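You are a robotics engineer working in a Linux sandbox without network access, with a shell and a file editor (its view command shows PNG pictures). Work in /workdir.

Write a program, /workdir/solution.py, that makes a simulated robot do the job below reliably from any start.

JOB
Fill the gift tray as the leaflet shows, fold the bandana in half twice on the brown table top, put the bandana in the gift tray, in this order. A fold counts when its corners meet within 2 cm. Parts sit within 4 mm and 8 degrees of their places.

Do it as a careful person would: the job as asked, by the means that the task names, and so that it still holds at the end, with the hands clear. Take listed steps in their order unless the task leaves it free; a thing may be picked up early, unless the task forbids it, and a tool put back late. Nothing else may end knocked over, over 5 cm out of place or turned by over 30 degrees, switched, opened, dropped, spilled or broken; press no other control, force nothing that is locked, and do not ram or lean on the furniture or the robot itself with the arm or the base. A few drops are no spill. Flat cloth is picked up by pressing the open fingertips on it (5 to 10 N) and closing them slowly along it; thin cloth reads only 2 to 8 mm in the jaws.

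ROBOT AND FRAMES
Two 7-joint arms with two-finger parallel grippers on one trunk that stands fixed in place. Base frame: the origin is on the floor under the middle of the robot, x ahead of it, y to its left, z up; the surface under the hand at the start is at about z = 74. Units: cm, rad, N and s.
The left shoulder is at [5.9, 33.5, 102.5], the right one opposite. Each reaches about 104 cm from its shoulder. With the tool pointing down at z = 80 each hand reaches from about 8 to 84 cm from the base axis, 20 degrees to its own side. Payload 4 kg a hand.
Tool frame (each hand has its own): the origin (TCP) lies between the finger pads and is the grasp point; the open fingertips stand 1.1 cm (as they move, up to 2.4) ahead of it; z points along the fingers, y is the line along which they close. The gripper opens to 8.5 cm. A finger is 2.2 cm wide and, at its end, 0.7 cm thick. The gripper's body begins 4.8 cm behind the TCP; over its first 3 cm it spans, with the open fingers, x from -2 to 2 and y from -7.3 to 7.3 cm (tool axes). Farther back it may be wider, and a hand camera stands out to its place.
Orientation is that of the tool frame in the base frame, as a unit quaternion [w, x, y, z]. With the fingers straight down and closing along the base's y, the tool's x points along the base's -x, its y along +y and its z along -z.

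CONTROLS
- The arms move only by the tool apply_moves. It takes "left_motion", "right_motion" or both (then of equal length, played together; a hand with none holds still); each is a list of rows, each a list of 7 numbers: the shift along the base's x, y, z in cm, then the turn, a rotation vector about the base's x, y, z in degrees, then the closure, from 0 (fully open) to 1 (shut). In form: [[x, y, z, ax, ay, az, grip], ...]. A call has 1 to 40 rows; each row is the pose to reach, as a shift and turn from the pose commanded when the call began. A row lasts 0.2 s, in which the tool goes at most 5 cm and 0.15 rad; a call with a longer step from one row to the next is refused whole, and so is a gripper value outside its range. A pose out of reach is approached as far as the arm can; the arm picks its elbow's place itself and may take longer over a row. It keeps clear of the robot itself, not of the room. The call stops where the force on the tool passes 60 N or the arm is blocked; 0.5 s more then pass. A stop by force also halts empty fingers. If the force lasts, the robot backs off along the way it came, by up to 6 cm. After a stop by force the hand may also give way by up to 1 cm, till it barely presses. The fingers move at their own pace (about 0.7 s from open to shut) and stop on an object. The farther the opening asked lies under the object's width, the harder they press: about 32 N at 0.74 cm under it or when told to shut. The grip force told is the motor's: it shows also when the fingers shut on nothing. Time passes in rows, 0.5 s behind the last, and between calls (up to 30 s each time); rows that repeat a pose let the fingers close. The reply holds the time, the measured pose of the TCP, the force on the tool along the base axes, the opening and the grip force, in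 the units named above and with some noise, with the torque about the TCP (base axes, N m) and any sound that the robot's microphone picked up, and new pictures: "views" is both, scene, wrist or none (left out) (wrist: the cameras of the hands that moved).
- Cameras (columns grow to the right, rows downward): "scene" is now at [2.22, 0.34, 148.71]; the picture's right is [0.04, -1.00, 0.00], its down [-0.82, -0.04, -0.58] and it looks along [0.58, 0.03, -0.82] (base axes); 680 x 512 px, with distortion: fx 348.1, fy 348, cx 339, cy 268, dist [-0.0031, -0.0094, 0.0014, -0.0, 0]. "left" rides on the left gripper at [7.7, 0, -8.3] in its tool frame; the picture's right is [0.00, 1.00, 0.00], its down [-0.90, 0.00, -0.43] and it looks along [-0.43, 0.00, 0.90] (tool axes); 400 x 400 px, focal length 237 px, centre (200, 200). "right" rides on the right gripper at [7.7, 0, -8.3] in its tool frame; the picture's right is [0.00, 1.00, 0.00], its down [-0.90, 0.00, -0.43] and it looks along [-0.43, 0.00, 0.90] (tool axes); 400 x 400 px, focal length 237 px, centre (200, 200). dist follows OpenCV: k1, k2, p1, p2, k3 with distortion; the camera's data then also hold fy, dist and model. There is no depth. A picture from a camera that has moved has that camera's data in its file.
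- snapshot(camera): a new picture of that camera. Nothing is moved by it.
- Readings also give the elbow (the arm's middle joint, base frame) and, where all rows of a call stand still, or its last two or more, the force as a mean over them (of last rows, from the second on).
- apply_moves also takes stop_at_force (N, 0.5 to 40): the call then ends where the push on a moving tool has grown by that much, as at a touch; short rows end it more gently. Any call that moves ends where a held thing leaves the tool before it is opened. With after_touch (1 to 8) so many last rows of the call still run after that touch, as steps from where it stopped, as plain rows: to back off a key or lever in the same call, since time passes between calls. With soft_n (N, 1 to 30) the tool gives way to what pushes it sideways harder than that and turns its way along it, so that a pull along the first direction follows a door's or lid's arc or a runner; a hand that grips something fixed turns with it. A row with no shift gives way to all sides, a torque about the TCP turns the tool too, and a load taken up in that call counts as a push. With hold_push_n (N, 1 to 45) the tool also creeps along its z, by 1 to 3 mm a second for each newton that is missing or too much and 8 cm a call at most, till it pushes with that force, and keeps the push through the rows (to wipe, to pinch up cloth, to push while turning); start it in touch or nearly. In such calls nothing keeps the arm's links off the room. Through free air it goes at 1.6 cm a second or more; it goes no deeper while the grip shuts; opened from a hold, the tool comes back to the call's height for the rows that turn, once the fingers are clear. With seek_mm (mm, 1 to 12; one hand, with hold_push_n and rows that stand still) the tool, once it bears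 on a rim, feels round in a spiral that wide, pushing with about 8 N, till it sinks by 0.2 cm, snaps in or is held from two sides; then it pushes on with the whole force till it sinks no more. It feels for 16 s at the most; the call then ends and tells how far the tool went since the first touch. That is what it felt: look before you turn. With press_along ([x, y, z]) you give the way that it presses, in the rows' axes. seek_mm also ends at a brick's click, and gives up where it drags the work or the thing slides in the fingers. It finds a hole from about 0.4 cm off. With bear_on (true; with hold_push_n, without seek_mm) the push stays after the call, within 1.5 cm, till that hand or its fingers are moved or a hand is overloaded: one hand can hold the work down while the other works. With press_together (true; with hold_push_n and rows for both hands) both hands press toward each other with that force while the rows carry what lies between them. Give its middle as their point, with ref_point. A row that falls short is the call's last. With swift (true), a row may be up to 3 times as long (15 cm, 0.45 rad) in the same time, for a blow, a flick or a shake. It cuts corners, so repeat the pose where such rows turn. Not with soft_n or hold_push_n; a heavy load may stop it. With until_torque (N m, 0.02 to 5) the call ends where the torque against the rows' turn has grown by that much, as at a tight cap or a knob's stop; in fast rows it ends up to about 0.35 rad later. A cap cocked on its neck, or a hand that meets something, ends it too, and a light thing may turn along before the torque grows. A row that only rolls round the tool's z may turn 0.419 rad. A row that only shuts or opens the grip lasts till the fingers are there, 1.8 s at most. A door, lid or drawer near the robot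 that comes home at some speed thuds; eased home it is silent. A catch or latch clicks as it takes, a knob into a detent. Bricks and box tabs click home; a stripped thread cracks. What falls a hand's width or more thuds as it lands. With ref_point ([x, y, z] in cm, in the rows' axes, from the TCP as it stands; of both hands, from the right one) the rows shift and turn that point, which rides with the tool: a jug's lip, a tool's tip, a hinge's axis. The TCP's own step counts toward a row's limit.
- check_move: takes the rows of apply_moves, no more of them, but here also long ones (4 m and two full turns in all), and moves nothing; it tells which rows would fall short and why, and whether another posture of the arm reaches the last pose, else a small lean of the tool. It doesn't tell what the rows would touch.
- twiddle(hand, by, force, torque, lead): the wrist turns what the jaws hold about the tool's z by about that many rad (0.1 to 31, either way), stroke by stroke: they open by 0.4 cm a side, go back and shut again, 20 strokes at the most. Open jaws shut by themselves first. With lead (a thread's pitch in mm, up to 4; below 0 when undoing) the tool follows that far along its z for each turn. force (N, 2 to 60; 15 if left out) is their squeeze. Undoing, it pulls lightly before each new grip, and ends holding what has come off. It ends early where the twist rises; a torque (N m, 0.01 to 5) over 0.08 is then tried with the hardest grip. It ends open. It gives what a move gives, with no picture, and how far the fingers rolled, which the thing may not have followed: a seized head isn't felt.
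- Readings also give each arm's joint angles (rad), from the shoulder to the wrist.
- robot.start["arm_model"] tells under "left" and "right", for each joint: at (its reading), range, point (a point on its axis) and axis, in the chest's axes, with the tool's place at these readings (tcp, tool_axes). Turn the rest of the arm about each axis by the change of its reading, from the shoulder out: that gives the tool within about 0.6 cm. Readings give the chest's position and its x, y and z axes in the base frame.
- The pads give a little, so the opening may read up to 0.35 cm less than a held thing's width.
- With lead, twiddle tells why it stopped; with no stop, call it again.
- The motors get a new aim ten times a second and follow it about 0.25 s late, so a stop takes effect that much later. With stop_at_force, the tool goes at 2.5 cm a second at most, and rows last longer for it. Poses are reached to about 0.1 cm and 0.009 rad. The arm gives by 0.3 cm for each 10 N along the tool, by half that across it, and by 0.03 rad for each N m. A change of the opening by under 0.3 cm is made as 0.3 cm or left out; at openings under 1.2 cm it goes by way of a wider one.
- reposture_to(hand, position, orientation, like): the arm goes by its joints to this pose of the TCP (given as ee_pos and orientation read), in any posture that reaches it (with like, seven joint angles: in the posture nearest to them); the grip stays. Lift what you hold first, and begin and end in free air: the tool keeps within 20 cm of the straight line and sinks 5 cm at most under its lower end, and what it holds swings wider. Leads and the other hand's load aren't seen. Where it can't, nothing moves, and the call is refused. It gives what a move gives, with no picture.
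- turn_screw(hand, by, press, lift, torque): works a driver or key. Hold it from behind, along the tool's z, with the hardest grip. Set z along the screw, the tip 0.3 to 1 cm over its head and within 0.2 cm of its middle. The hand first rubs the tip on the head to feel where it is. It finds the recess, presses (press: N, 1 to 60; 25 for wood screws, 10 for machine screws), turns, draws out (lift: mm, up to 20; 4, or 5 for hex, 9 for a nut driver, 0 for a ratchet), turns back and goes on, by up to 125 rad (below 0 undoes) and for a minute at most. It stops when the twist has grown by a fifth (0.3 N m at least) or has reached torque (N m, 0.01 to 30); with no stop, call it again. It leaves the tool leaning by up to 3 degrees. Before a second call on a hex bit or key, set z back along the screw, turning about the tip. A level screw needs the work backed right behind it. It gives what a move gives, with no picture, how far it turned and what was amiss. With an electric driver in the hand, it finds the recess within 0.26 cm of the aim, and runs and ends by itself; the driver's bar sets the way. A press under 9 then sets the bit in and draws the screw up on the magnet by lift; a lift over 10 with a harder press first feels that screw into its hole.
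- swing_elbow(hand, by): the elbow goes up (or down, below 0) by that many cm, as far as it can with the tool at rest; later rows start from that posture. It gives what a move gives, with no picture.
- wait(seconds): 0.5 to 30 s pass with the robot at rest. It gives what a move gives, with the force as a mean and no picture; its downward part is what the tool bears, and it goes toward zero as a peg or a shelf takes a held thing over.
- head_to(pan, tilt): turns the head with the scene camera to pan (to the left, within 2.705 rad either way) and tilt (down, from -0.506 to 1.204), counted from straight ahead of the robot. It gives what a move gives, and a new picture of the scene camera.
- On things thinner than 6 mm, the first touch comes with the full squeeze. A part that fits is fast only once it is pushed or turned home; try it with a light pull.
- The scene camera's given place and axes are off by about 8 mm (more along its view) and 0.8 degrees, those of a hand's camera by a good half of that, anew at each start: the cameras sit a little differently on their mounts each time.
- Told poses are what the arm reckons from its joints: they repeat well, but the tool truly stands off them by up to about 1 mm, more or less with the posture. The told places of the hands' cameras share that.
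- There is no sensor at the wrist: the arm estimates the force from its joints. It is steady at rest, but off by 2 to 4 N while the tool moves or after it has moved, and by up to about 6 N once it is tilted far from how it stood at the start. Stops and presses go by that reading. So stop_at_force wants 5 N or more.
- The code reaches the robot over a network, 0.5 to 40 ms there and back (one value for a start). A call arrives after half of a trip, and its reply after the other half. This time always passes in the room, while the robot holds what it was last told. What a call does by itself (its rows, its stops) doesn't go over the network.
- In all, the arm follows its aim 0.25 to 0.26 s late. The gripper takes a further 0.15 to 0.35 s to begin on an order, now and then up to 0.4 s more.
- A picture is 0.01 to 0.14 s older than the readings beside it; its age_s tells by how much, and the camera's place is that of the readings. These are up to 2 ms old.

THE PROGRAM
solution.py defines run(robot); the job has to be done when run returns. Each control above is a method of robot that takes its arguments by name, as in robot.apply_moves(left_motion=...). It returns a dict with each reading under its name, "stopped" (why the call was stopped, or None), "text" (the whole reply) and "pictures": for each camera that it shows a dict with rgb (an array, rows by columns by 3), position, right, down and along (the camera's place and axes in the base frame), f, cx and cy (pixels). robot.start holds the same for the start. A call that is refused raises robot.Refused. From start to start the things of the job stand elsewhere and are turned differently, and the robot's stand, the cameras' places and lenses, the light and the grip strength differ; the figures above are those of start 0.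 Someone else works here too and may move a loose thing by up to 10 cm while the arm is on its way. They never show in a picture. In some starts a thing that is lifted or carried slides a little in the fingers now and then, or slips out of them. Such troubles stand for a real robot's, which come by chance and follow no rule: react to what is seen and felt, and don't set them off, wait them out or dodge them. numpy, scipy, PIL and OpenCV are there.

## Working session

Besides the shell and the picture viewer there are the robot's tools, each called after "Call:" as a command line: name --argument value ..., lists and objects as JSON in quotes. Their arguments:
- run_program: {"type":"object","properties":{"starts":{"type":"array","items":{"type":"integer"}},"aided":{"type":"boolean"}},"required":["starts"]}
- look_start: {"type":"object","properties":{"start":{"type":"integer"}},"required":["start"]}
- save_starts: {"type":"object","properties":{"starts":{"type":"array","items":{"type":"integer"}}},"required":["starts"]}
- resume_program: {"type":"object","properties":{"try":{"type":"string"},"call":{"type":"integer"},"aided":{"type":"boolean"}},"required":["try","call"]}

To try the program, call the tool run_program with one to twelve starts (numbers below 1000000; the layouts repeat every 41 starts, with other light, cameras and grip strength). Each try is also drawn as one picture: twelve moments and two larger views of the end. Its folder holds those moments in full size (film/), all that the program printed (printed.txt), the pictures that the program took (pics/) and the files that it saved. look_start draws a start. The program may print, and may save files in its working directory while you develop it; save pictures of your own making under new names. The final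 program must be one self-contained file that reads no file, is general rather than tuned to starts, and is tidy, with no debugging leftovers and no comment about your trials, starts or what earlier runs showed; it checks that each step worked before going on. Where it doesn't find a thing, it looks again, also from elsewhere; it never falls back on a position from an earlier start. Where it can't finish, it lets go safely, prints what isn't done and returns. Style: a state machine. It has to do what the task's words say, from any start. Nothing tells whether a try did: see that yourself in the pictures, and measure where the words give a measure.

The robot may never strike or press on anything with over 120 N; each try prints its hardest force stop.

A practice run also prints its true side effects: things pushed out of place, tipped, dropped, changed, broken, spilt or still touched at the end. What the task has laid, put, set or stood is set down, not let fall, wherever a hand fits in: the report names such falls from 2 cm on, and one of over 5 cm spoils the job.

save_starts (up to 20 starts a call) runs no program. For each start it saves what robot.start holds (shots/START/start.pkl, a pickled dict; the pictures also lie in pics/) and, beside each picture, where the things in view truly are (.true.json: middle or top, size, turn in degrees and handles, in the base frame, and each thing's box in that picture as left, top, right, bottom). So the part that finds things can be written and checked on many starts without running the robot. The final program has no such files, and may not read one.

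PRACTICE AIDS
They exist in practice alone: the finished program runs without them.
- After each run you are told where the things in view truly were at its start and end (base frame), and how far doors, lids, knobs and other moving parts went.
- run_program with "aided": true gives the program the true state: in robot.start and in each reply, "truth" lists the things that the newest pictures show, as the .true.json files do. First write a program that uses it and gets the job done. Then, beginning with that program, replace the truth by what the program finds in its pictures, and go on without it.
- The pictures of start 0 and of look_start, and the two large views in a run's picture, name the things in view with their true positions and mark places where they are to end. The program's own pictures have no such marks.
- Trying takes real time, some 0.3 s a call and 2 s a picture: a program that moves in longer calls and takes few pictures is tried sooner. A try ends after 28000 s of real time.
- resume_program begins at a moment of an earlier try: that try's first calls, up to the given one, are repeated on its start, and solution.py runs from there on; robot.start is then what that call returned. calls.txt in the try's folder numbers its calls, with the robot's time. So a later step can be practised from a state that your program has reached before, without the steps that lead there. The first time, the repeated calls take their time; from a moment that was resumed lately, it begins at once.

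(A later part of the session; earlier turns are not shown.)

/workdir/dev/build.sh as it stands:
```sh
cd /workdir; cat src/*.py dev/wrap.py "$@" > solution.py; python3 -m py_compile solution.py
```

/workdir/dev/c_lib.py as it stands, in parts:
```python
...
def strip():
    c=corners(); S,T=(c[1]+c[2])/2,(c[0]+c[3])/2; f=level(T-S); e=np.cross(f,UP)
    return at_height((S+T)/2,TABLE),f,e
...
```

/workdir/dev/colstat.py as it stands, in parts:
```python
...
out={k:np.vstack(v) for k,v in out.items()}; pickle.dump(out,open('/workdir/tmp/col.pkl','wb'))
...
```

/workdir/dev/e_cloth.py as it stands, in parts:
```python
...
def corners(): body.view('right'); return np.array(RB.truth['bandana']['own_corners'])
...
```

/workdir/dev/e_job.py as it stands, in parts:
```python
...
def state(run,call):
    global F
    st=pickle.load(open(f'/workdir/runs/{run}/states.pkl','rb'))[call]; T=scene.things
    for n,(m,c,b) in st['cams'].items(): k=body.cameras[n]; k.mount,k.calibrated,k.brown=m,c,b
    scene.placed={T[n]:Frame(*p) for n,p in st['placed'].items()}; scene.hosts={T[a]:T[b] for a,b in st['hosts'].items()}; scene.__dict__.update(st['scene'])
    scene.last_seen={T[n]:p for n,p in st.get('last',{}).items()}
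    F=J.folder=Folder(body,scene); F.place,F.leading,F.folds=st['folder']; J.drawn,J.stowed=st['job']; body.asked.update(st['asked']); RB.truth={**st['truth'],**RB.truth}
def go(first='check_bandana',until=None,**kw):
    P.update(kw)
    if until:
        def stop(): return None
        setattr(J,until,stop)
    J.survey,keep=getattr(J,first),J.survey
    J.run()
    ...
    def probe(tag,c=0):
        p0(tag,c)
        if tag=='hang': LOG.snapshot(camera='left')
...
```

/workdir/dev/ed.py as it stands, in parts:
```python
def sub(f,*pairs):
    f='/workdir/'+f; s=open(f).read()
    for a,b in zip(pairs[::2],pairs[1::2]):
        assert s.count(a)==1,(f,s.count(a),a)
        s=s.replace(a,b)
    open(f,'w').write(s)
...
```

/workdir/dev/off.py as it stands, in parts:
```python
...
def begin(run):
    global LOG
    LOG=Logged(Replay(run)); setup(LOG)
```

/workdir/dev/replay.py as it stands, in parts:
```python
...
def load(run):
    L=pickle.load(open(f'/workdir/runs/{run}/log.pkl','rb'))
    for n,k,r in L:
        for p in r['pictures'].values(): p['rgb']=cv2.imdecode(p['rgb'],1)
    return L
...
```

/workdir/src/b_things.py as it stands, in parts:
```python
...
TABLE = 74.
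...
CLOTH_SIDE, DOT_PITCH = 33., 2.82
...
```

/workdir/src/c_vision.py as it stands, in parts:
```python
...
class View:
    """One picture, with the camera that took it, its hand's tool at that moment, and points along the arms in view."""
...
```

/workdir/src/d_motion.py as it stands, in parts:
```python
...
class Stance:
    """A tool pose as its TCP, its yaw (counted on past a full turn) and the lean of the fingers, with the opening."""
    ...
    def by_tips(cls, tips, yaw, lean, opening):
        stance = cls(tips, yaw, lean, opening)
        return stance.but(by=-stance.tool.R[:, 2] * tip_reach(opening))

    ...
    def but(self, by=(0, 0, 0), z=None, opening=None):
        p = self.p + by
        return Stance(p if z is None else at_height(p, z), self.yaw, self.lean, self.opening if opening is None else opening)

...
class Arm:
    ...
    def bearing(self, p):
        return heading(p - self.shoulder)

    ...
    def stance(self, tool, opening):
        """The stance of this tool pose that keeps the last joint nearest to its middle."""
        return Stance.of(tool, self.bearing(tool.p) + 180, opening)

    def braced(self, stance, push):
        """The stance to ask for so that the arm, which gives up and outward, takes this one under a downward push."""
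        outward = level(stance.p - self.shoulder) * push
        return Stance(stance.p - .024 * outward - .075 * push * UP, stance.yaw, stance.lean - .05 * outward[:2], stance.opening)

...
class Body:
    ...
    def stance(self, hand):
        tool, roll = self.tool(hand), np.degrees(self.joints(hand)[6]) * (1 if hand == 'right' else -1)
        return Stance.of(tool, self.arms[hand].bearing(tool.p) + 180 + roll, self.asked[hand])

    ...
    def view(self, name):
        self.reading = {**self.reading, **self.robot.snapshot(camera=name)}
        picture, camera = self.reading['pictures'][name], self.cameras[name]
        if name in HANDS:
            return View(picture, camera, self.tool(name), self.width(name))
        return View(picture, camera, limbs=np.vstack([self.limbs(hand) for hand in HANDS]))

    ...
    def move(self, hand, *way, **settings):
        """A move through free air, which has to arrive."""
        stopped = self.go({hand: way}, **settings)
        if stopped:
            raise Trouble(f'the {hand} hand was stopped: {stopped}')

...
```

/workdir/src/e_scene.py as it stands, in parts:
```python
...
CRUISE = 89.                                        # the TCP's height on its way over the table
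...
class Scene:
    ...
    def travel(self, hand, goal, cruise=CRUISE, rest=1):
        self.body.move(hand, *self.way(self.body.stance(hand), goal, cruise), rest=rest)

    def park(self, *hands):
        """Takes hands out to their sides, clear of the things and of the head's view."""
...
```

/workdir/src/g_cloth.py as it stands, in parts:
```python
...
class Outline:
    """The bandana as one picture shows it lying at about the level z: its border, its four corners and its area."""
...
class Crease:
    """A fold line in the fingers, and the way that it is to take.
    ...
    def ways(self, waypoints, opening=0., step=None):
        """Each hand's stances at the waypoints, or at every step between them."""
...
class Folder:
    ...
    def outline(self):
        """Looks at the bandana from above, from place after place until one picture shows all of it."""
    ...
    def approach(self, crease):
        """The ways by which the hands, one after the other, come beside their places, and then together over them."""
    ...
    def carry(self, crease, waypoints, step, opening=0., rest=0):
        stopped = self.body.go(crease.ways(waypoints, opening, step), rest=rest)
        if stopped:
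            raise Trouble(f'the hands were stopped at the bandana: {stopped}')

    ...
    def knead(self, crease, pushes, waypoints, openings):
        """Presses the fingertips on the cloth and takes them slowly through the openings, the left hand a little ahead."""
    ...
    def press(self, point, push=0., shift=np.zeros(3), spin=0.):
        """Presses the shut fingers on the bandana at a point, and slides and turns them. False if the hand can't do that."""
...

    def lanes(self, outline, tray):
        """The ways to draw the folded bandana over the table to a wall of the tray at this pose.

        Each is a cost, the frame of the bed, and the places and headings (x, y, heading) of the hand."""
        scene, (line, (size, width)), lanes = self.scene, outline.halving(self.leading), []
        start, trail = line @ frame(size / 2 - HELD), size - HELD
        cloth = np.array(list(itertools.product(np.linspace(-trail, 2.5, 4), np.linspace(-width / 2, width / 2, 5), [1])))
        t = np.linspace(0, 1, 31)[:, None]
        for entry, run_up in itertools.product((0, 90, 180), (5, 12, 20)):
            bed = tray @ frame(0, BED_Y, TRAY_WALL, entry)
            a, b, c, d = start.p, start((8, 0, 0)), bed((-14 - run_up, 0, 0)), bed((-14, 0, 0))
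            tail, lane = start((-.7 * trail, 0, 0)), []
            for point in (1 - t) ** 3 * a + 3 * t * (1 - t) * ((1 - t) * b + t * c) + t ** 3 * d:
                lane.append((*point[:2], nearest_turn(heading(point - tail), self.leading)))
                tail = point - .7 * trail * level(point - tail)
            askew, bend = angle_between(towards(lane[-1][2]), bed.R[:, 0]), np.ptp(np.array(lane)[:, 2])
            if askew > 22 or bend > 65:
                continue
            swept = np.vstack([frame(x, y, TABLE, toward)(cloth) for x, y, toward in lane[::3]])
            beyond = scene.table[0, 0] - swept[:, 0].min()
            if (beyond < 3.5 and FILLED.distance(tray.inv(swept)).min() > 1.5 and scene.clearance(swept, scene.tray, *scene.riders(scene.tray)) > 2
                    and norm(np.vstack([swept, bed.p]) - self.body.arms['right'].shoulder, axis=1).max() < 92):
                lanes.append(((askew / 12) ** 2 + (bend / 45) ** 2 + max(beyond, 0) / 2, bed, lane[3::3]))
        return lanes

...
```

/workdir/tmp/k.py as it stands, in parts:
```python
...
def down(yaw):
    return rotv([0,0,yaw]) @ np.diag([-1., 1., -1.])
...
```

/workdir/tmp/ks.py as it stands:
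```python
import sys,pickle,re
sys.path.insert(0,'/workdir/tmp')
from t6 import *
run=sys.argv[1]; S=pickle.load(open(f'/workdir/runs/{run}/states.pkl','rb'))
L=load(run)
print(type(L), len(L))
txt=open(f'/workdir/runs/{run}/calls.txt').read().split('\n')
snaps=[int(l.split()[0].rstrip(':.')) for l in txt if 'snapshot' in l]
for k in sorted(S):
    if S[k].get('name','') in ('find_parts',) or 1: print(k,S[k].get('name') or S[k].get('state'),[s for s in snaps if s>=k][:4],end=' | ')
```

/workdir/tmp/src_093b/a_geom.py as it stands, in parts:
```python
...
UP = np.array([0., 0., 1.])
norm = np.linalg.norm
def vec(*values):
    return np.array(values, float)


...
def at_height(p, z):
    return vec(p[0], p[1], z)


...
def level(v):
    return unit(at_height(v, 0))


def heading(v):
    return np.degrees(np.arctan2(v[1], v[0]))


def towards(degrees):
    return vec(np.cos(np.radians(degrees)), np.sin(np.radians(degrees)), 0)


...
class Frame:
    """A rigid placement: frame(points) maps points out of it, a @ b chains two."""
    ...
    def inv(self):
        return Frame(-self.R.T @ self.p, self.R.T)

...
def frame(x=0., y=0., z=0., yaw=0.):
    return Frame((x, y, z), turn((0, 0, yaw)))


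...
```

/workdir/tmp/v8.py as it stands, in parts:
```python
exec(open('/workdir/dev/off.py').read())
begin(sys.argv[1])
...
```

```bash
cd /workdir && cat dev/wrap.py dev/e_job.py; grep -n "def braced" -A22 src/d_motion.py; grep -n 'STATE\|snapshot' runs/135_start287/calls.log | tail -30 | cut -c1-100; python3 tmp/ks.py 135_start287 | tail -c 600
```

```text
# ---- development only
import pickle, time, traceback, sys
np.set_printoptions(precision=2, suppress=True, linewidth=200)
NM={'gift tray':'tray','divider bar':'divider','velvet insert':'insert','hand cream pot':'pot','gold scarf ring':'gold ring','silver scarf ring':'silver ring','leaflet':'leaflet','bandana':'bandana',**{c+' miniature':c for c in POCKET_X}}
class Logged:
    def __init__(s, robot):
        s.r=robot; s.log=[]; s.truth={}; s.start=robot.start; s.Refused=robot.Refused; s.n=0; s.f=open('calls.log','w'); s.keep('start',{},robot.start); s.t0=time.time()
    def keep(s,name,kw,rep):
        for t in rep.get('truth',[]):
            if 'top' not in t: s.truth[NM.get(t['name'],t['name'])]=t
        r=dict(rep); r['pictures']={k:{**p,'rgb':cv2.imencode('.png',np.asarray(p['rgb']))[1]} for k,p in rep.get('pictures',{}).items()}
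        s.log.append((name,kw,r))
    def __getattr__(s,name):
        def call(**kw):
            rep=getattr(s.r,name)(**kw); s.keep(name,kw,rep); s.n+=1
            line=f"{s.n} {name[:5]} t{rep.get('time_s',0):.1f} r{time.time()-s.t0:.0f} "+' '.join(f'{k}={v}' for k,v in kw.items() if 'motion' not in k)
            for h in HANDS:
                if h+'_motion' in kw and h+'_ee_pos' in rep: line+=f" {h[0]}[{len(kw[h+'_motion'])}] {np.array(rep[h+'_ee_pos'])} F{rep[h+'_force']} w{rep[h+'_gripper_width']} g{rep[h+'_grasp_force']} q{np.round(rep[h+'_joint angles'],1)[[2,5,6]]}"
            if name=='reposture_to': line=line[:30]+str(np.array(rep[kw['hand']+'_joint angles']))
            s.f.write(line+' '+str(rep.get('stopped') or '')[:90]+'\n'); s.f.flush()
            return rep
        return call
class Tee:
    def __init__(s,f): s.f=f; s.o=sys.stdout
    def write(s,t): s.f.write(t)
    def flush(s): s.f.flush()
def compare(scene,truth):
    for t,p in scene.placed.items():
        if t.name in truth and t.name!='leaflet':
            u=truth[t.name]; per=360/len(t.spins)
            print('  err',t.name,(p.p[:2]-u['centre'][:2]),round((heading(p.R[:,0])-u['yaw']+per/2)%per-per/2,1) if per>20 else '')
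def audit():
    T=LOG.truth
    try:
        fr=lambda n: frame(*T[n]['centre'],T[n]['yaw']); out=[]
        for n in PARTS:
            s=SEATS[n]; H={'divider':1.8,'insert':3.3,'pot':1.6,'gold ring':.7,'silver ring':.7}.get(n,2.5)
            host=frame(*T[s.host]['centre'][:2],TABLE+(.4 if s.host=='insert' else 0),T[s.host]['yaw']); e=(host@s.pose).inv(T[n]['centre'])-H*UP
            if norm(e)>.15 or n=='insert': out.append(n+' '+' '.join('%.2f'%x for x in e))
        c=np.array(T['bandana']['own_corners']); b=frame(*T['tray']['centre'][:2],TABLE,T['tray']['yaw']).inv(T['bandana']['centre'])
        print('! END',*out,'| cloth %.1f'%norm(c[:,None]-c[None],axis=2).max(),'at',fm(b[:2]-(0,BED_Y)),'top',T['bandana']['top_z'],'real %d'%(time.time()-LOG.t0))
    except KeyError: pass
_run=globals().get('run')
def run(robot):
    global LOG
    LOG=Logged(robot); out=sys.stdout; sys.stdout=Tee(LOG.f); end='ok'
    try: (globals().get('exp') or _run)(LOG)
    except Exception: end=traceback.format_exc().strip().split('\n')[-1][-200:]; traceback.print_exc(file=sys.stdout)
    finally:
        audit()
        sys.stdout=out; pickle.dump(LOG.log,open('log.pkl','wb')); LOG.f.close()
        print(end[:100]); print('\n'.join(l for l in open('calls.log').read().split('\n') if l.startswith('! END') or l.startswith('! GAVE'))[-400:])
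P={}
STATES={}
def keep_state(job,name):
    sc,F=job.scene,job.folder
    if F is None: return
    STATES[LOG.n]=dict(name=name,placed={t.name:(p.p,p.R) for t,p in sc.placed.items()},hosts={t.name:h.name for t,h in sc.hosts.items()},cams={n:(c.mount,c.calibrated,c.brown) for n,c in job.body.cameras.items()},
        scene={k:getattr(sc,k) for k in ('table','cloth_outline','cloth_middle','table_spots','home') if hasattr(sc,k)},last={t.name:p for t,p in sc.last_seen.items()},folder=(F.place,F.leading,F.folds),job=(job.drawn,job.stowed),asked=dict(job.body.asked),truth=dict(LOG.truth)) if LOG.n not in STATES else STATES[LOG.n]
    pickle.dump(STATES,open('states.pkl','wb'))
def fm(v): return ' '.join('%.1f'%x for x in v)
def probe(tag,crease=0):
    """truth of the bandana's corners: along the heading from them to the cloth's middle"""
    if 'truth' not in LOG.start and 'bandana' not in LOG.truth: return
    LOG.snapshot(camera='scene' if tag=='hang' else 'right'); t=LOG.truth['bandana']; c=np.array(t['own_corners']); d=norm(c[:,None]-c[None],axis=2)
    order=np.argsort(c[:,2]); w=[[r for _,_,r in LOG.log if 'left_gripper_width' in r][-1][h+'_gripper_width'] for h in HANDS]
    if d.max()>20:
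        pairs=sorted([(d[i,j],i,j) for i in range(4) for j in range(i)])[:2]
        print('!',tag,'pairs',*['%.1f(%s)'%(x,fm(c[i]-c[j])) for x,i,j in pairs],'top',t['top_z'],*[x for x in w if x<2])
    else: q=(c-c.mean(0))@frame(yaw=crease+180).R; print('!',tag,'%.1f'%d.max(),'al',fm(q[:,0]),'sd',fm(q[:,1]),*(['z',fm(q[:,2])] if np.ptp(q[:,2])>.6 else []),'top',t['top_z'],*[x for x in w if x<2])
def moved(crease=None):
    global BEFORE
    if 'truth' not in LOG.start and 'bandana' not in LOG.truth: return
    LOG.snapshot(camera='right'); c=np.array(LOG.truth['bandana']['own_corners'])
    if crease is None: BEFORE=c; return
    r=[r for _,_,r in LOG.log if 'left_gripper_width' in r][-1]; w,x,y,z=r['right_orientation']; R=Rotation.from_quat([x,y,z,w]).as_matrix(); d=towards(crease.take[3])
    a,b=(BEFORE-crease.take[:3])@d,(c-crease.take[:3])@d
    print('! pinch at',fm(a),'in',fm(np.abs(a)-np.abs(b)),'tilt %.2f'%np.degrees(R[:,2]@d),'w',*[r[h+'_gripper_width'] for h in crease.hands])
import os,json,fcntl
def next_job():
    with open('/workdir/tmp/queue.txt','r+') as f:
        fcntl.flock(f,fcntl.LOCK_EX); L=f.read().strip().split('\n'); f.seek(0); f.truncate(); f.write('\n'.join(L[1:]))
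    print('! job',L[0]); return L[0]
def setup(robot):
    global J,body,scene,RB
    if 'arm_model' not in robot.start: robot.start={**robot.start,'arm_model':pickle.load(open('/workdir/shots/0/start.pkl','rb'))['arm_model']}
    RB=robot; J=Job(robot); body,scene=J.body,J.scene
    for h in HANDS: body.asked[h]=0 if body.holds(h) else min(8.5,body.width(h))
def old(s):
    global F
    st=pickle.load(open(f'/workdir/tmp/state_{s}.pkl','rb'))
    for n,(m,c,b) in st['cams'].items(): k=body.cameras[n]; k.mount,k.calibrated,k.brown=m,c,b
    scene.placed[scene.leaflet]=Frame(*st['leaflet']); t=st['truth']['gift tray']; scene.placed[scene.tray]=frame(*t['centre'][:2],TABLE,t['yaw'])
    scene.cloth_middle=at_height(st['cloth'][:,0].mean(0),TABLE); lp=scene.placed[scene.leaflet].p
    scene.table=np.array(st['table']); scene.table=scene.table if scene.table.shape==(2,2) else np.array([scene.table[:,0].min(0),np.maximum(scene.table[:,0].max(0),lp[:2])])
    for n in PARTS: h=scene.things[SEATS[n].host]; scene.placed[scene.things[n]]=scene.placed[h]@SEATS[n].pose; scene.hosts[scene.things[n]]=h
    RB.truth={**{NM.get(k,k):v for k,v in st['truth'].items()},**RB.truth}
    F=J.folder=Folder(body,scene)
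def state(run,call):
    global F
    st=pickle.load(open(f'/workdir/runs/{run}/states.pkl','rb'))[call]; T=scene.things
    for n,(m,c,b) in st['cams'].items(): k=body.cameras[n]; k.mount,k.calibrated,k.brown=m,c,b
    scene.placed={T[n]:Frame(*p) for n,p in st['placed'].items()}; scene.hosts={T[a]:T[b] for a,b in st['hosts'].items()}; scene.__dict__.update(st['scene'])
    scene.last_seen={T[n]:p for n,p in st.get('last',{}).items()}
    F=J.folder=Folder(body,scene); F.place,F.leading,F.folds=st['folder']; J.drawn,J.stowed=st['job']; body.asked.update(st['asked']); RB.truth={**st['truth'],**RB.truth}
def go(first='check_bandana',until=None,**kw):
    P.update(kw)
    if until:
        def stop(): return None
        setattr(J,until,stop)
    J.survey,keep=getattr(J,first),J.survey
    J.run()
def exp(robot):
    setup(robot); exec(next_job(),globals())
def pinches(*settings):
    """pinch, look, undo, draw a little, again"""
    F.draw_smooth(F.outline()); body.can_go_together=lambda w:True
    def finish(crease,held,least):
        body.view('left'); rows={}
        for h in HANDS:
            way=[crease.ways([crease.take],w)[h][0] for w in np.linspace(0,crease.opening+1,5)]
            rows[h]=[body.arms[h].braced(s,6) for s in way[:1]*2+way+way[-1:]]+[way[-1].but(by=k*UP) for k in (.5,3,6,9)]
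        body.send(rows,{}); scene.park('left'); F.place=at_height(crease.take,TABLE); return True
    F.finish=finish; F.__dict__['_sp']=Crease.spread; Crease.spread=lambda s,b:None
    for kw in settings:
        P.update(kw); print('!',kw); F.first_fold(F.outline(),0)
def side(p,back=17):
    """left camera watches the stow"""
    global probe,moved
    for lean,hd in ((62,-30),(55,-35),(62,-45),(50,-45),(55,-55),(45,-60)):
        s=Stance(vec(*p),hd+180,lean*towards(hd)); s=s.but(by=-back*s.tool.R[:,2])
        if body.can_go('left',scene.way(body.stance('left'),s)) and body.can_go_together({'left':scene.way(body.stance('left'),s)}): break
    print('! side',lean,hd); scene.travel('left',s); p0,m0=probe,moved
    def probe(tag,c=0):
        p0(tag,c)
        if tag=='hang': LOG.snapshot(camera='left')
    def moved(c=None):
        m0(c); LOG.snapshot(camera='left')
    carry=F.carry
    def carry2(crease,w,*a,**k):
        if len(w)>4 and w[0][2]<80:
            carry(crease,w[:3],*a,**k); LOG.snapshot(camera='left'); carry(crease,w[2:-1],*a,**k); LOG.snapshot(camera='left'); return carry(crease,w[-2:],*a,**k)
        carry(crease,w,*a,**k)
    F.carry=carry2
def st(run,call,watch=None,**kw):
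    state(run,call)
    if watch:
        o=F.outline(); side(watch); F.outline=lambda f=F.outline,L=[o]: L.pop() if L else f()
    go(until='smooth_bandana',**kw)
def topple(name,k):
    H=J.handler; t=scene.things[name]
    holds=H.holds
    def fallen_holds(thing):
        keep=scene.placed[thing]; scene.placed[thing]=keep@thing.rests[1]; out=list(holds(thing)); scene.placed[thing]=keep; return out
    H.holds=fallen_holds
    goals=[(frame(*s[:2],TABLE,yaw)@t.rests[k],0) for s in sorted(scene.table_spots,key=lambda s:abs(norm((s-H.arm.shoulder)[:2])-60)-scene.clearance(np.array([s+r*towards(a)+2*UP for r in (0,4,8) for a in range(0,360,45)]),t)*3)[:6] for yaw in range(0,360,30)]
    plan=H.devise(t,goals); H.holds=holds; assert H.take(plan); H.lift(); above=H.stance_for(plan.goal.shifted(2.5*UP)); scene.travel('right',above); H.touch_down(plan.goal); scene.placed[t]=plan.goal; H.let_go(plan.width+SLACK)
    scene.forget(t,plan.goal.p); print('! toppled',name,plan.goal.p,plan.goal.R[:,2])
def lay_flat(name,times=1):
    """test only: an upright long part is rolled through the left hand and set down lying"""
    global upright
    H=J.handler; t=scene.things[name]; first=scene.placed[t]; keep=upright; upright=lambda pose:False
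    for k in range(times):
        plan=H.devise(t,[(scene.placed[t],0)]); assert H.take(plan); H.lift(); H.turn_over()
    upright=keep; pose=scene.placed[t]; plan=H.devise(t,[(pose,0)]); assert H.take(plan); H.lift()
    mid=t.solids[0].mid; best=None
    for yaw in (heading(first.R[:,0]),heading(first.R[:,0])+180):
        R=frame(yaw=yaw-heading(pose.R[:,0])).R@pose.R; g=Frame(at_height(first.p,0)-R@mid,R); g=g.shifted((TABLE-g(t.points)[:,2].min())*UP); plan.goal=g
        above=H.stance_for(g.shifted(2.5*UP))
        if body.can_go('right',scene.way(body.stance('right'),above)): break
    scene.travel('right',above); H.touch_down(plan.goal); H.let_go(plan.width+SLACK); scene.forget(t,first.p); scene.park('right'); print('! laid flat',name,plan.goal.p,plan.goal.R[2])
def only(name,near=None):
    """stop once this part is checked"""
    if near is not None: scene.forget(scene.things[name],vec(*near))
    rec=J.recover; n=[0]
    def recover():
        n[0]+=1; return rec() if n[0]<3 else None
    J.recover=recover
    chk=J.check_part
    def check_part():
        r=chk(); return None if scene.things[name] in scene.hosts else r
    J.check_part=check_part; go('find_parts')
def spill(name,x,y,z,lean=0,toward=0):
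    """test only: a part is let fall over a place of the tray"""
    H=J.handler; t=scene.things[name]
    for k in range(4):
        plan=H.choose(t)
        if H.take(plan): break
    H.lift(); p=scene.placed[scene.tray]((x,y,z)); s=H.stance_for(plan.goal); s=Stance(p,s.yaw,lean*towards(toward),s.opening); scene.travel('right',s); body.grip('right',5); H.grip=None; body.move('right',s.but(by=8*UP,opening=5),rest=2)
    scene.forget(t,p); body.view('right'); print('! spilled',name,LOG.truth[name])
def three(name):
    for h,y in ((17,180),(24,100),(20,260)): scene.look(at_height(scene.last_seen[scene.things[name]],TABLE),h,y); print('! look',name,LOG.n)
def scout():
    """survey only, against the truth"""
    def done():
        T=LOG.truth; worst=[]
        for t,p in scene.placed.items():
            if t.name in T and t.name!='leaflet':
                u=T[t.name]; per=360/len(t.spins); a=(heading(p.R[:,0])-u['yaw']+per/2)%per-per/2 if per>20 else 0
                if norm(p.p[:2]-u['centre'][:2])>.22 or abs(a)>4: worst.append('%s %.2f %.0f'%(t.name,norm(p.p[:2]-u['centre'][:2]),a))
        print('! END scout',LOG.n,worst)
        o=J.folder.outline(); line,w,slack=o.middle_line(180,8*DOT_PITCH); c=np.array(T['bandana']['own_corners'])
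        print('! END cloth',o.folds(),len(o.dots()),'%.1f'%max(norm(c[:,:2]-k[:2],axis=1).min() for k in o.corners))
    J.fetch_tray=done; global audit; audit=lambda:None
    J.run()
73:    def braced(self, stance, push):
74-        """The stance to ask for so that the arm, which gives up and outward, takes this one under a downward push."""
75-        outward = level(stance.p - self.shoulder) * push
76-        return Stance(stance.p - .024 * outward - .075 * push * UP, stance.yaw, stance.lean - .05 * outward[:2], stance.opening)
77-
78-    def forward(self, q):
79-        R, shift, pivots, axes = np.eye(3), np.zeros(3), [], []
80-        for pivot, axis, angle in zip(self.pivots, self.axes, q - self.zero):
81-            pivots.append(R @ pivot + shift)
82-            axes.append(R @ axis)
83-            R = R @ cv2.Rodrigues(axis * angle)[0]
84-            shift = pivots[-1] - R @ pivot
85-        p = R @ self.tool.p + shift
86-        return p, R @ self.tool.R, np.vstack([np.cross(axes, p - np.array(pivots)).T, 30 * np.array(axes).T])
87-
88-    def follow(self, q, stances):
89-        """The joint angles at the end of a way through these stances; None where the arm can't go it."""
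90-        q = vec(*q)
91-        slack = np.minimum(np.minimum(q - self.range[:, 0], self.range[:, 1] - q) - .03, .08)
92-        for a, b in zip(stances, stances[1:]):
93-            n = int(np.ceil(a.steps_to(b, 5) / 2))
94-            for goal in (a.mix(b, (k + 1) / n).tool for k in range(n)):
95-                for _ in range(10):
277:STATE take_part pot 0
289:STATE seat_part pot 0
304:STATE check_part pot 0
310:STATE next_part pot 0
311:STATE take_part gold ring 0
323:STATE seat_part gold ring 0
338:STATE check_part gold ring 0
344:STATE next_part gold ring 0
345:STATE take_part silver ring 0
357:STATE seat_part silver ring 0
372:STATE check_part silver ring 0
378:STATE next_part silver ring 0
379:STATE check_tray None 0
426:STATE check_bandana None 0
431:STATE draw_bandana None 0
436:STATE check_bandana None 1
441:STATE fold_once None 0
463:STATE check_bandana None 0
468:STATE fold_again None 0
485:STATE check_bandana None 1
491:STATE fold_again None 1
510:STATE check_bandana None 0
518:STATE turn_tray None 0
522:STATE stow_bandana None 0
537:STATE check_bandana None 1
542:STATE smooth_bandana None 0
548:STATE check_bandana None 2
553:STATE smooth_bandana None 1
555:STATE return_tray None 0
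556:STATE finish None 0
179, 181] | 176 next_part [176, 178, 179, 181] | 182 check_bandana [182, 184, 189, 192] | 184 draw_bandana [184, 189, 192, 195] | 187 check_bandana [189, 192, 195, 196] | 189 fold_once [189, 192, 195, 196] | 203 check_bandana [205, 209, 219, 223] | 205 fold_again [205, 209, 219, 223] | 216 check_bandana [219, 223, 236, 238] | 219 fold_again [219, 223, 236, 238] | 232 check_bandana [236, 238, 241, 250] | 236 turn_tray [236, 238, 241, 250] | 238 stow_bandana [238, 241, 250, 256] | 248 check_bandana [250, 256] | 250 smooth_bandana [250, 256] | 254 check_bandana [256] | 256 smooth_bandana [256] | 
```

```bash
cd /workdir && grep -n "CLOTH_SIDE =\|CLOTH_SIDE," src/b_things.py; cat > tmp/p.py <<'E'
exec(open('/workdir/dev/ed.py').read())
sub('src/g_cloth.py','''    def lanes(self, outline, tray):''','''    def stray_corner(self, outline):
        """The corner of the twice folded bandana that is farthest off its place, opposite the meeting creases, and its way there."""
        apex, one, _, other = np.roll(outline.corners, -np.argmax(outline.corners @ towards(self.leading - 45)), 0)
        diagonal = heading(level(one - apex) + level(other - apex))
        place = apex + CLOTH_SIDE / np.sqrt(2) * towards(diagonal)
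        tips = [outline.border[np.argmax(outline.border @ towards(diagonal + aside))] for aside in (30, -30)]
        tip = max(tips, key=lambda tip: norm(tip - place))
        print('  stray', *[frame(*place, self.leading + 180).inv(tip)[:2] for tip in tips], round(norm(tips[0] - tips[1]), 1))  #D
        return tip, place - tip

    def lanes(self, outline, tray):''')
E
python3 tmp/p.py; cat >> dev/e_job.py <<'E'
def tuck(run,call,push=4,frac=.8,inset=0,n=2):
    state(run,call)
    for k in range(n+1):
        o=F.outline(); probe('tuck',F.leading); tip,shift=F.stray_corner(o); print('! stray',tip,shift)
        if k==n or norm(shift)<1.3: break
        print('! press',F.press(at_height(tip+inset*level(o.middle-tip),TABLE+.1),push,frac*shift))
E
sh dev/build.sh dev/e_job.py; cat > tmp/t1.py <<'E'
exec(open('/workdir/dev/off.py').read())
import io,contextlib
for run in sys.argv[1:]:
    try:
        S=pickle.load(open(f'/workdir/runs/{run}/states.pkl','rb')); out=[]
        begin(run); L=LOG.r.L
        for name,z in (('turn_tray',.6),('smooth_bandana',1.)):
            ks=[k for k,s in S.items() if s['name']==name]
            if not ks: continue
            k=ks[0] if name=='turn_tray' else ks[-1]; state(run,k)
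            r=[r for _,_,r in L[:k+1] if 'right' in r['pictures']][-1]
            o=Outline(View(r['pictures']['right'],body.cameras['right'],Frame((0,0,500)),8.5),TABLE+z)
            f=io.StringIO()
            with contextlib.redirect_stdout(f): tip,sh=F.stray_corner(o)
            out.append('%.1f '%norm(sh)+f.getvalue().strip()[5:])
        print(run,*out,sep=' | ')
    except Exception as e: print(run,repr(e))
E
ls runs | grep -E '^(121_start213|132_|135_)' | xargs -P2 -n13 python3 tmp/t1.py; python3 tmp/ks.py 121_start213 | tail -c 400
```

```text
11:CLOTH_SIDE, DOT_PITCH = 33., 2.82
121_start213 | 1.7  [-0.45 -0.56] [-1.34 -1.02] 1.0 | 0.9  [ 0.69 -0.55] [ 0.31 -0.76] 0.4
132_start245 | 0.7  [0.72 0.07] [ 0.5  -0.33] 0.5 | 0.8  [-0.06 -0.48] [-0.45 -0.7 ] 0.4
132_start246 | 0.5  [0.48 0.07] [ 0.37 -0.06] 0.2 | 0.4  [ 0.13 -0.23] [-0.01 -0.44] 0.3
132_start252 | 0.6  [0.56 0.28] [ 0.22 -0.27] 0.7 | 0.6  [ 0.13 -0.54] [ 0.13 -0.54] 0.0
132_start256 FileNotFoundError(2, 'No such file or directory')
132_start257 | 0.8  [0.73 0.3 ] [ 0.62 -0.08] 0.4 | 0.5  [ 0.03 -0.28] [-0.12 -0.5 ] 0.3
132_start258 | 0.4  [0.39 0.16] [0.28 0.03] 0.2 | 0.5  [ 0.15 -0.25] [-0.11 -0.46] 0.3
132_start259 | 0.3  [0.35 0.02] [ 0.24 -0.12] 0.2 | 1.0  [-0.41 -0.44] [-0.7  -0.76] 0.4
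132_start261 | 0.2  [0.14 0.16] [0.03 0.02] 0.2 | 1.2  [-0.81  0.06] [-1.14 -0.35] 0.5
132_start262 | 0.2  [0.19 0.08] [ 0.04 -0.15] 0.3 | 0.6  [ 0.43 -0.21] [ 0.15 -0.53] 0.4
132_start274 | 0.3  [0.12 0.15] [-0.26 -0.06] 0.4 | 0.8  [-0.24 -0.37] [-0.5  -0.58] 0.3
132_start277 | 1.3  [ 0.2  -0.04] [-1.17 -0.56] 1.5 | 0.8  [-0.06 -0.3 ] [-0.35 -0.72] 0.5
132_start282 | 0.3  [0.12 0.29] [-0.1   0.14] 0.3 | 0.7  [-0.17  0.07] [-0.48 -0.46] 0.6
135_start263 | 0.5  [ 0.5  -0.16] [ 0.24 -0.37] 0.3 | 0.9  [-0.12 -0.37] [-0.5  -0.69] 0.5
135_start267 | 0.5  [ 0.48 -0.19] [ 0.33 -0.4 ] 0.3 | 0.3  [0.   0.02] [-0.17 -0.27] 0.3
135_start275 | 0.5  [-0.01  0.02] [-0.41 -0.2 ] 0.5 | 0.9  [ 0.04 -0.45] [-0.46 -0.77] 0.6
135_start279 | 0.5  [0.45 0.  ] [ 0.35 -0.13] 0.2 | 0.5  [-0.03 -0.13] [-0.36 -0.39] 0.4
135_start287 | 2.9  [2.05 2.11] [-0.46 -0.72] 3.8 | 2.4  [1.92 1.51] [-0.63 -0.92] 3.5
135_start288 | 0.4  [ 0.39 -0.  ] [ 0.16 -0.15] 0.3 | 0.2  [-0.05  0.06] [-0.19 -0.05] 0.2
135_start289 | 0.5  [0.35 0.34] [0.25 0.09] 0.3 | 0.6  [-0.06  0.12] [-0.55 -0.18] 0.6
135_start290 | 0.5  [ 0.51 -0.05] [ 0.41 -0.3 ] 0.3 | 0.5  [ 0.35 -0.33] [ 0.22 -0.43] 0.2
135_start291 | 1.2  [0.1  0.33] [-0.88 -0.77] 1.5 | 1.3  [-0.09  0.01] [-0.81 -1.05] 1.3
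135_start292 | 0.5  [ 0.51 -0.18] [ 0.29 -0.33] 0.3 | 0.5  [ 0.06 -0.39] [-0.06 -0.49] 0.2
135_start293 | 0.5  [ 0.49 -0.03] [ 0.39 -0.17] 0.2 | 0.5  [ 0.24 -0.33] [-0.02 -0.54] 0.3
135_start297 | 0.5  [ 0.13 -0.06] [-0.4  -0.28] 0.6 | 0.5  [ 0.11 -0.28] [-0.26 -0.38] 0.4
207, 208, 212, 214] | 208 fold_again [208, 212, 214, 216] | 225 check_bandana [229, 230, 232, 234] | 230 turn_tray [230, 232, 234, 242] | 240 turn_tray [242, 245, 247, 249] | 242 stow_bandana [242, 245, 247, 249] | 256 check_bandana [258, 259, 265, 266] | 259 smooth_bandana [259, 265, 266, 268] | 263 check_bandana [265, 266, 268, 276] | 266 smooth_bandana [266, 268, 276] | 276 return_tray [276] | 
```

```bash
cd /workdir && echo "tuck('135_start287',232,4,.8,0)" > tmp/queue.txt; grep -n -B1 -A2 -E '^23[0-9] ' runs/135_start287/calls.txt | head -20 | cut -c1-150; grep -E '^23[0-6] ' runs/135_start287/calls.log | cut -c1-100
```

```text
229-229 439.0 s apply_moves
230:230 442.8 s apply_moves
231:231 443.5 s apply_moves
232:232 446.6 s reposture_to
233:233 447.4 s apply_moves
234:234 457.8 s reposture_to
235:235 462.8 s apply_moves
236:236 462.9 s snapshot
237:237 466.0 s apply_moves
238:238 466.1 s snapshot
239:239 466.3 s check_move
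240-240 470.0 s apply_moves
241-241 470.0 s snapshot
230 apply t442.8 r1315  l[7] [56.77  6.07 89.51] F[-1.0, -1.3, 0.2] w2.41 g0.1 q[ 0.1  1.2 -0.5] r[7
231 apply t443.5 r1317  l[1] [56.75  6.14 93.96] F[-0.3, -1.2, 2.5] w2.41 g0.1 q[ 0.1  1.3 -0.5] 
232 repos t446.6 r1321 hand=le[-0.37  0.35  0.93  1.72 -0.29  1.22  0.33] 
233 apply t447.4 r1323  r[1] [46.26  5.76 94.05] F[1.0, 0.3, -0.6] w2.37 g0.1 q[ 1.2 -0.8 -0.3] 
234 repos t457.8 r1338 hand=ri[-0.39  0.34  0.9   1.72 -0.28  1.22  0.32] 
235 apply t462.8 r1347  r[21] [51.86 14.02 98.02] F[1.3, 0.3, 1.2] w2.37 g0.1 q[ 0.2  1.6 -0.7] 
236 snaps t0.0 r1349 camera=right 
```

Call:
resume_program --try "135_start287" --call 234 --aided true

```text
start 287: the program ran to its end; ended at 482 s after 13 calls; force stops 0; side effects: none; picture: runs/136_start287/film.png
truly, at the start (base frame, cm): gift tray middle [55.1, -31.2, 75.5], turned 78.0 degrees; divider bar middle [66.0, -1.5, 75.8], turned -90.0 degrees; velvet insert middle [52.6, -9.9, 77.3], turned -174.0 degrees; yellow miniature middle [70.9, -9.4, 76.5], turned -170.0 degrees; green miniature middle [49.9, -1.0, 76.5], turned 21.0 degrees; blue miniature middle [43.3, -1.9, 76.5], turned 80.0 degrees; pink miniature middle [62.0, 2.0, 76.5], turned 62.0 degrees; hand cream pot middle [51.4, 8.2, 75.6], turned 172.0 degrees; gold scarf ring middle [35.7, -11.8, 74.7], turned -62.0 degrees; silver scarf ring middle [42.2, 9.1, 74.7], turned 12.0 degrees; bandana middle [56.4, 32.9, 74.2], its own corners [[38.9, 47.7, 74.2], [41.2, 16.0, 74.1], [73.7, 17.4, 74.3], [71.9, 50.4, 74.1]], 94% lying open; brown table top top [70.5, 2.0, 74.0], turned -90.0 degrees; gift tray top [58.9, -32.0, 74.4], turned 78.0 degrees
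truly, at the end (base frame, cm): gift tray middle [54.5, -31.5, 75.5], turned 78.0 degrees; divider bar middle [47.9, -30.1, 76.2], turned -102.0 degrees; velvet insert middle [43.8, -29.2, 77.7], turned 78.0 degrees; yellow miniature middle [42.0, -37.2, 79.1], turned -102.0 degrees; green miniature middle [42.7, -34.2, 79.1], turned 78.0 degrees; blue miniature middle [43.3, -31.1, 79.1], turned 78.0 degrees; pink miniature middle [44.0, -28.1, 79.1], turned 78.0 degrees; hand cream pot middle [44.8, -24.6, 78.2], turned 166.0 degrees; gold scarf ring middle [45.5, -21.0, 78.9], turned -55.0 degrees; silver scarf ring middle [45.5, -20.9, 80.4], turned 3.0 degrees; bandana middle [53.4, 13.1, 74.4], its own corners [[63.2, 19.0, 74.1], [61.4, 21.5, 74.1], [63.1, 18.3, 74.1], [63.4, 18.6, 74.4]], 27% lying open; brown table top top [70.5, 2.0, 74.0], turned -90.0 degrees; gift tray top [58.2, -32.3, 74.4], turned 78.0 degrees
ok
! END divider -0.00 -0.18 -0.00 insert 0.03 0.08 -0.00 | cloth 3.6 at 43.4 14.2 top 76.0 real 55
```

```bash
cd /workdir; d=$(ls -dt runs/* | head -1); echo $d; cut -c1-180 $d/calls.log; ls $d/pics | tail
```

```text
runs/136_start287
! job tuck('135_start287',232,4,.8,0)
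1 apply t463.2 r6  r[21] [51.87 14.04 98.06] F[-0.5, -1.1, 0.3] w2.37 g0.1 q[ 0.2  1.6 -0.7] 
2 snaps t0.0 r7 camera=right 
  outline True 296 [42.92 21.86 43.79  5.2  60.77  5.45 60.14 24.91]
3 snaps t0.0 r8 camera=right 
! tuck 4.2 al -0.3 2.0 -1.1 -0.6 sd -0.4 2.0 -0.7 -0.8 top 76.4
  stray [2.13 2.19] [-0.26 -0.65] 3.7
! stray [57.5  24.33 74.6 ] [ 2.23 -2.09  0.  ]
4 apply t465.1 r11  r[6] [57.03 23.8  82.7 ] F[0.6, 0.1, 0.3] w0.0 g34.3 q[ 0.1  1.1 -0.7] 
5 apply t469.0 r22  r[17] [58.96 22.18 82.89] F[1.5, -0.9, 0.2] w0.0 g34.6 q[ 0.1  1.1 -0.7] 
! press True
6 apply t472.5 r26  r[15] [51.87 14.37 97.9 ] F[0.0, -0.3, 0.1] w0.0 g34.8 q[-0.1  1.7  0.8] 
7 snaps t0.0 r27 camera=right 
  outline True 297 [43.86  5.69 60.7   3.81 61.99 23.24 44.58 22.37]
8 snaps t0.0 r28 camera=right 
! tuck 3.7 al -0.3 2.0 -1.0 -0.6 sd -0.4 1.7 -0.5 -0.8 top 76.0 0.0
  stray [2.24 2.25] [-0.26 -0.23] 3.5
! stray [59.29 23.06 74.6 ] [ 2.29 -2.2   0.  ]
9 apply t474.3 r31  r[6] [58.88 22.66 82.86] F[0.9, -0.4, 1.1] w0.0 g34.3 q[-0.1  1.1  0.8] 
10 apply t478.4 r47  r[18] [60.67 20.85 82.87] F[0.1, -0.7, -0.3] w0.0 g34.5 q[-0.1  1.1  0.8] 
! press True
11 apply t482.0 r53  r[15] [49.79 10.82 97.56] F[0.5, -1.2, -0.7] w0.0 g34.6 q[ 0.2  1.2 -0.7] 
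12 snaps t0.0 r54 camera=right 
  outline True 291 [43.02  6.6  59.45  2.74 63.55 20.8  46.15 22.97]
13 snaps t0.0 r55 camera=right 
! tuck 3.6 al -0.4 2.2 -1.1 -0.8 sd -0.4 1.3 -0.3 -0.6 top 76.0 0.0
  stray [2.05 1.66] [-0.67 -0.43] 3.4
! stray [60.89 21.32 74.6 ] [ 1.7  -2.02  0.  ]
! END divider -0.00 -0.18 -0.00 insert 0.03 0.08 -0.00 | cloth 3.6 at 43.4 14.2 top 76.0 real 55
275_right.json
275_right.png
279_right.json
279_right.png
280_right.json
280_right.png
284_right.json
284_right.png
285_right.json
285_right.png
```

```bash
cd /workdir && cat >> dev/e_job.py <<'E'
def pin_tuck(run,call,frac=1.,n=1,inset=2.):
    state(run,call)
    for k in range(n+1):
        o=F.outline(); probe('tuck',F.leading); tip,shift=F.stray_corner(o)
        if k==n or norm(shift)<1.3: break
        apex=o.corners[np.argmax(o.corners@towards(F.leading-45))]; p=at_height(apex+inset*level(o.middle-apex),TABLE+.4)
        scene.travel('right',Stance(vec(62,-15,100),body.stance('right').yaw,opening=0))
        print('! apex',p,tip,shift)
        # the right hand is on the apex side: it pins, the left one drags
        arm=body.arms['right']; down=Stance.by_tips(p,arm.bearing(p)+180,vec(0,10,0),0); scene.travel('right',down.but(by=5*UP),CRUISE-4); body.move('right',down,arm.braced(down,12),step=1)
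        arm=body.arms['left']; q=at_height(tip,TABLE+.1); d=Stance.by_tips(q,arm.bearing(q)+180,vec(0,0,0),0); e=d.but(by=frac*shift)
        scene.travel('left',d.but(by=6*UP),CRUISE); body.move('left',d,arm.braced(d,4),arm.braced(e,4),e,e.but(by=6*UP),step=1); body.view('left')
        body.move('right',down,down.but(by=8*UP),step=1); scene.park('left')
def square(run,call,P=(1.3,4.),W=(-1.5,-1.2),by=3.,push=6):
    state(run,call); o=F.outline(); probe('tuck',F.leading); tip,shift=F.stray_corner(o); f=frame(*at_height(tip+shift,TABLE+.1),F.leading+180)
    a,b=f((*P,0)),f((*W,0)); w0=norm(a-b)-.35; h=heading(a-b)%360; ws=np.linspace(w0,w0-by,7)
    closing=[vec(*(b+w/2*towards(h)),h,0) for w in ws]
    c=min((Crease(body,{'right':(0,0,s)},w0,closing[-1],[closing[-1]],[closing[-1]]) for s in (1,-1)),key=Crease.strain)
    body.go(F.approach(c)); F.carry(c,[c.take+(0,0,5,0,0),closing[0]+(0,0,.8,0,0)],2,w0); body.view('right'); F.knead(c,{'right':push},closing,ws); body.view('right')
    body.go(c.ways([closing[-1]+(0,0,2,0,0),closing[-1]+(0,0,8,0,0)],ws[-1]),step=2); o=F.outline(); probe('tuck',F.leading); F.stray_corner(o)
E
sh dev/build.sh dev/e_job.py; printf "%s\n" "pin_tuck('135_start287',232)" "square('135_start287',232)" > tmp/queue.txt
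```

```text
(no output)
```

Call:
resume_program --try "135_start287" --call 234 --aided true

```text
start 287: the program ran to its end; ended at 486 s after 15 calls; force stops 0; side effects: none; picture: runs/137_start287/film.png
truly, at the start (base frame, cm): gift tray middle [55.1, -31.2, 75.5], turned 78.0 degrees; divider bar middle [66.0, -1.5, 75.8], turned -90.0 degrees; velvet insert middle [52.6, -9.9, 77.3], turned -174.0 degrees; yellow miniature middle [70.9, -9.4, 76.5], turned -170.0 degrees; green miniature middle [49.9, -1.0, 76.5], turned 21.0 degrees; blue miniature middle [43.3, -1.9, 76.5], turned 80.0 degrees; pink miniature middle [62.0, 2.0, 76.5], turned 62.0 degrees; hand cream pot middle [51.4, 8.2, 75.6], turned 172.0 degrees; gold scarf ring middle [35.7, -11.8, 74.7], turned -62.0 degrees; silver scarf ring middle [42.2, 9.1, 74.7], turned 12.0 degrees; bandana middle [56.4, 32.9, 74.2], its own corners [[38.9, 47.7, 74.2], [41.2, 16.0, 74.1], [73.7, 17.4, 74.3], [71.9, 50.4, 74.1]], 94% lying open; brown table top top [70.5, 2.0, 74.0], turned -90.0 degrees; gift tray top [58.9, -32.0, 74.4], turned 78.0 degrees
truly, at the end (base frame, cm): gift tray middle [54.5, -31.5, 75.5], turned 78.0 degrees; divider bar middle [47.9, -30.1, 76.2], turned -102.0 degrees; velvet insert middle [43.8, -29.2, 77.7], turned 78.0 degrees; yellow miniature middle [42.0, -37.2, 79.1], turned -102.0 degrees; green miniature middle [42.7, -34.2, 79.1], turned 78.0 degrees; blue miniature middle [43.3, -31.1, 79.1], turned 78.0 degrees; pink miniature middle [44.0, -28.1, 79.1], turned 78.0 degrees; hand cream pot middle [44.8, -24.6, 78.2], turned 166.0 degrees; gold scarf ring middle [45.5, -21.0, 78.9], turned -55.0 degrees; silver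 scarf ring middle [45.5, -20.9, 80.4], turned 3.0 degrees; bandana middle [53.0, 13.5, 74.4], its own corners [[61.7, 20.8, 74.2], [59.8, 23.0, 74.1], [61.7, 20.2, 74.1], [62.0, 20.4, 74.4]], 27% lying open; brown table top top [70.5, 2.0, 74.0], turned -90.0 degrees; gift tray top [58.2, -32.3, 74.4], turned 78.0 degrees
ok
! END divider -0.00 -0.18 -0.00 insert 0.03 0.08 -0.00 | cloth 3.4 at 43.7 14.7 top 75.8 real 64
```

Call:
resume_program --try "135_start287" --call 234 --aided true

```text
start 287: the program ran to its end; ended at 468 s after 5 calls; force stops 0; side effects: none; picture: runs/138_start287/film.png
truly, at the start (base frame, cm): gift tray middle [55.1, -31.2, 75.5], turned 78.0 degrees; divider bar middle [66.0, -1.5, 75.8], turned -90.0 degrees; velvet insert middle [52.6, -9.9, 77.3], turned -174.0 degrees; yellow miniature middle [70.9, -9.4, 76.5], turned -170.0 degrees; green miniature middle [49.9, -1.0, 76.5], turned 21.0 degrees; blue miniature middle [43.3, -1.9, 76.5], turned 80.0 degrees; pink miniature middle [62.0, 2.0, 76.5], turned 62.0 degrees; hand cream pot middle [51.4, 8.2, 75.6], turned 172.0 degrees; gold scarf ring middle [35.7, -11.8, 74.7], turned -62.0 degrees; silver scarf ring middle [42.2, 9.1, 74.7], turned 12.0 degrees; bandana middle [56.4, 32.9, 74.2], its own corners [[38.9, 47.7, 74.2], [41.2, 16.0, 74.1], [73.7, 17.4, 74.3], [71.9, 50.4, 74.1]], 94% lying open; brown table top top [70.5, 2.0, 74.0], turned -90.0 degrees; gift tray top [58.9, -32.0, 74.4], turned 78.0 degrees
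truly, at the end (base frame, cm): gift tray middle [54.5, -31.5, 75.5], turned 78.0 degrees; divider bar middle [47.9, -30.1, 76.2], turned -102.0 degrees; velvet insert middle [43.8, -29.2, 77.7], turned 78.0 degrees; yellow miniature middle [42.0, -37.2, 79.1], turned -102.0 degrees; bandana middle [52.4, 14.1, 74.5], its own corners [[60.3, 22.3, 74.1], [57.8, 24.6, 74.1], [60.6, 21.5, 74.1], [60.7, 22.0, 74.4]], 27% lying open; gift tray top [58.2, -32.3, 74.4], turned 78.0 degrees
<run_path>.Trouble: the hands were stopped at the bandana: the arm fell short
! END divider -0.00 -0.18 -0.00 insert 0.03 0.08 -0.00 | cloth 4.2 at 44.2 15.4 top 76.4 real 10
```

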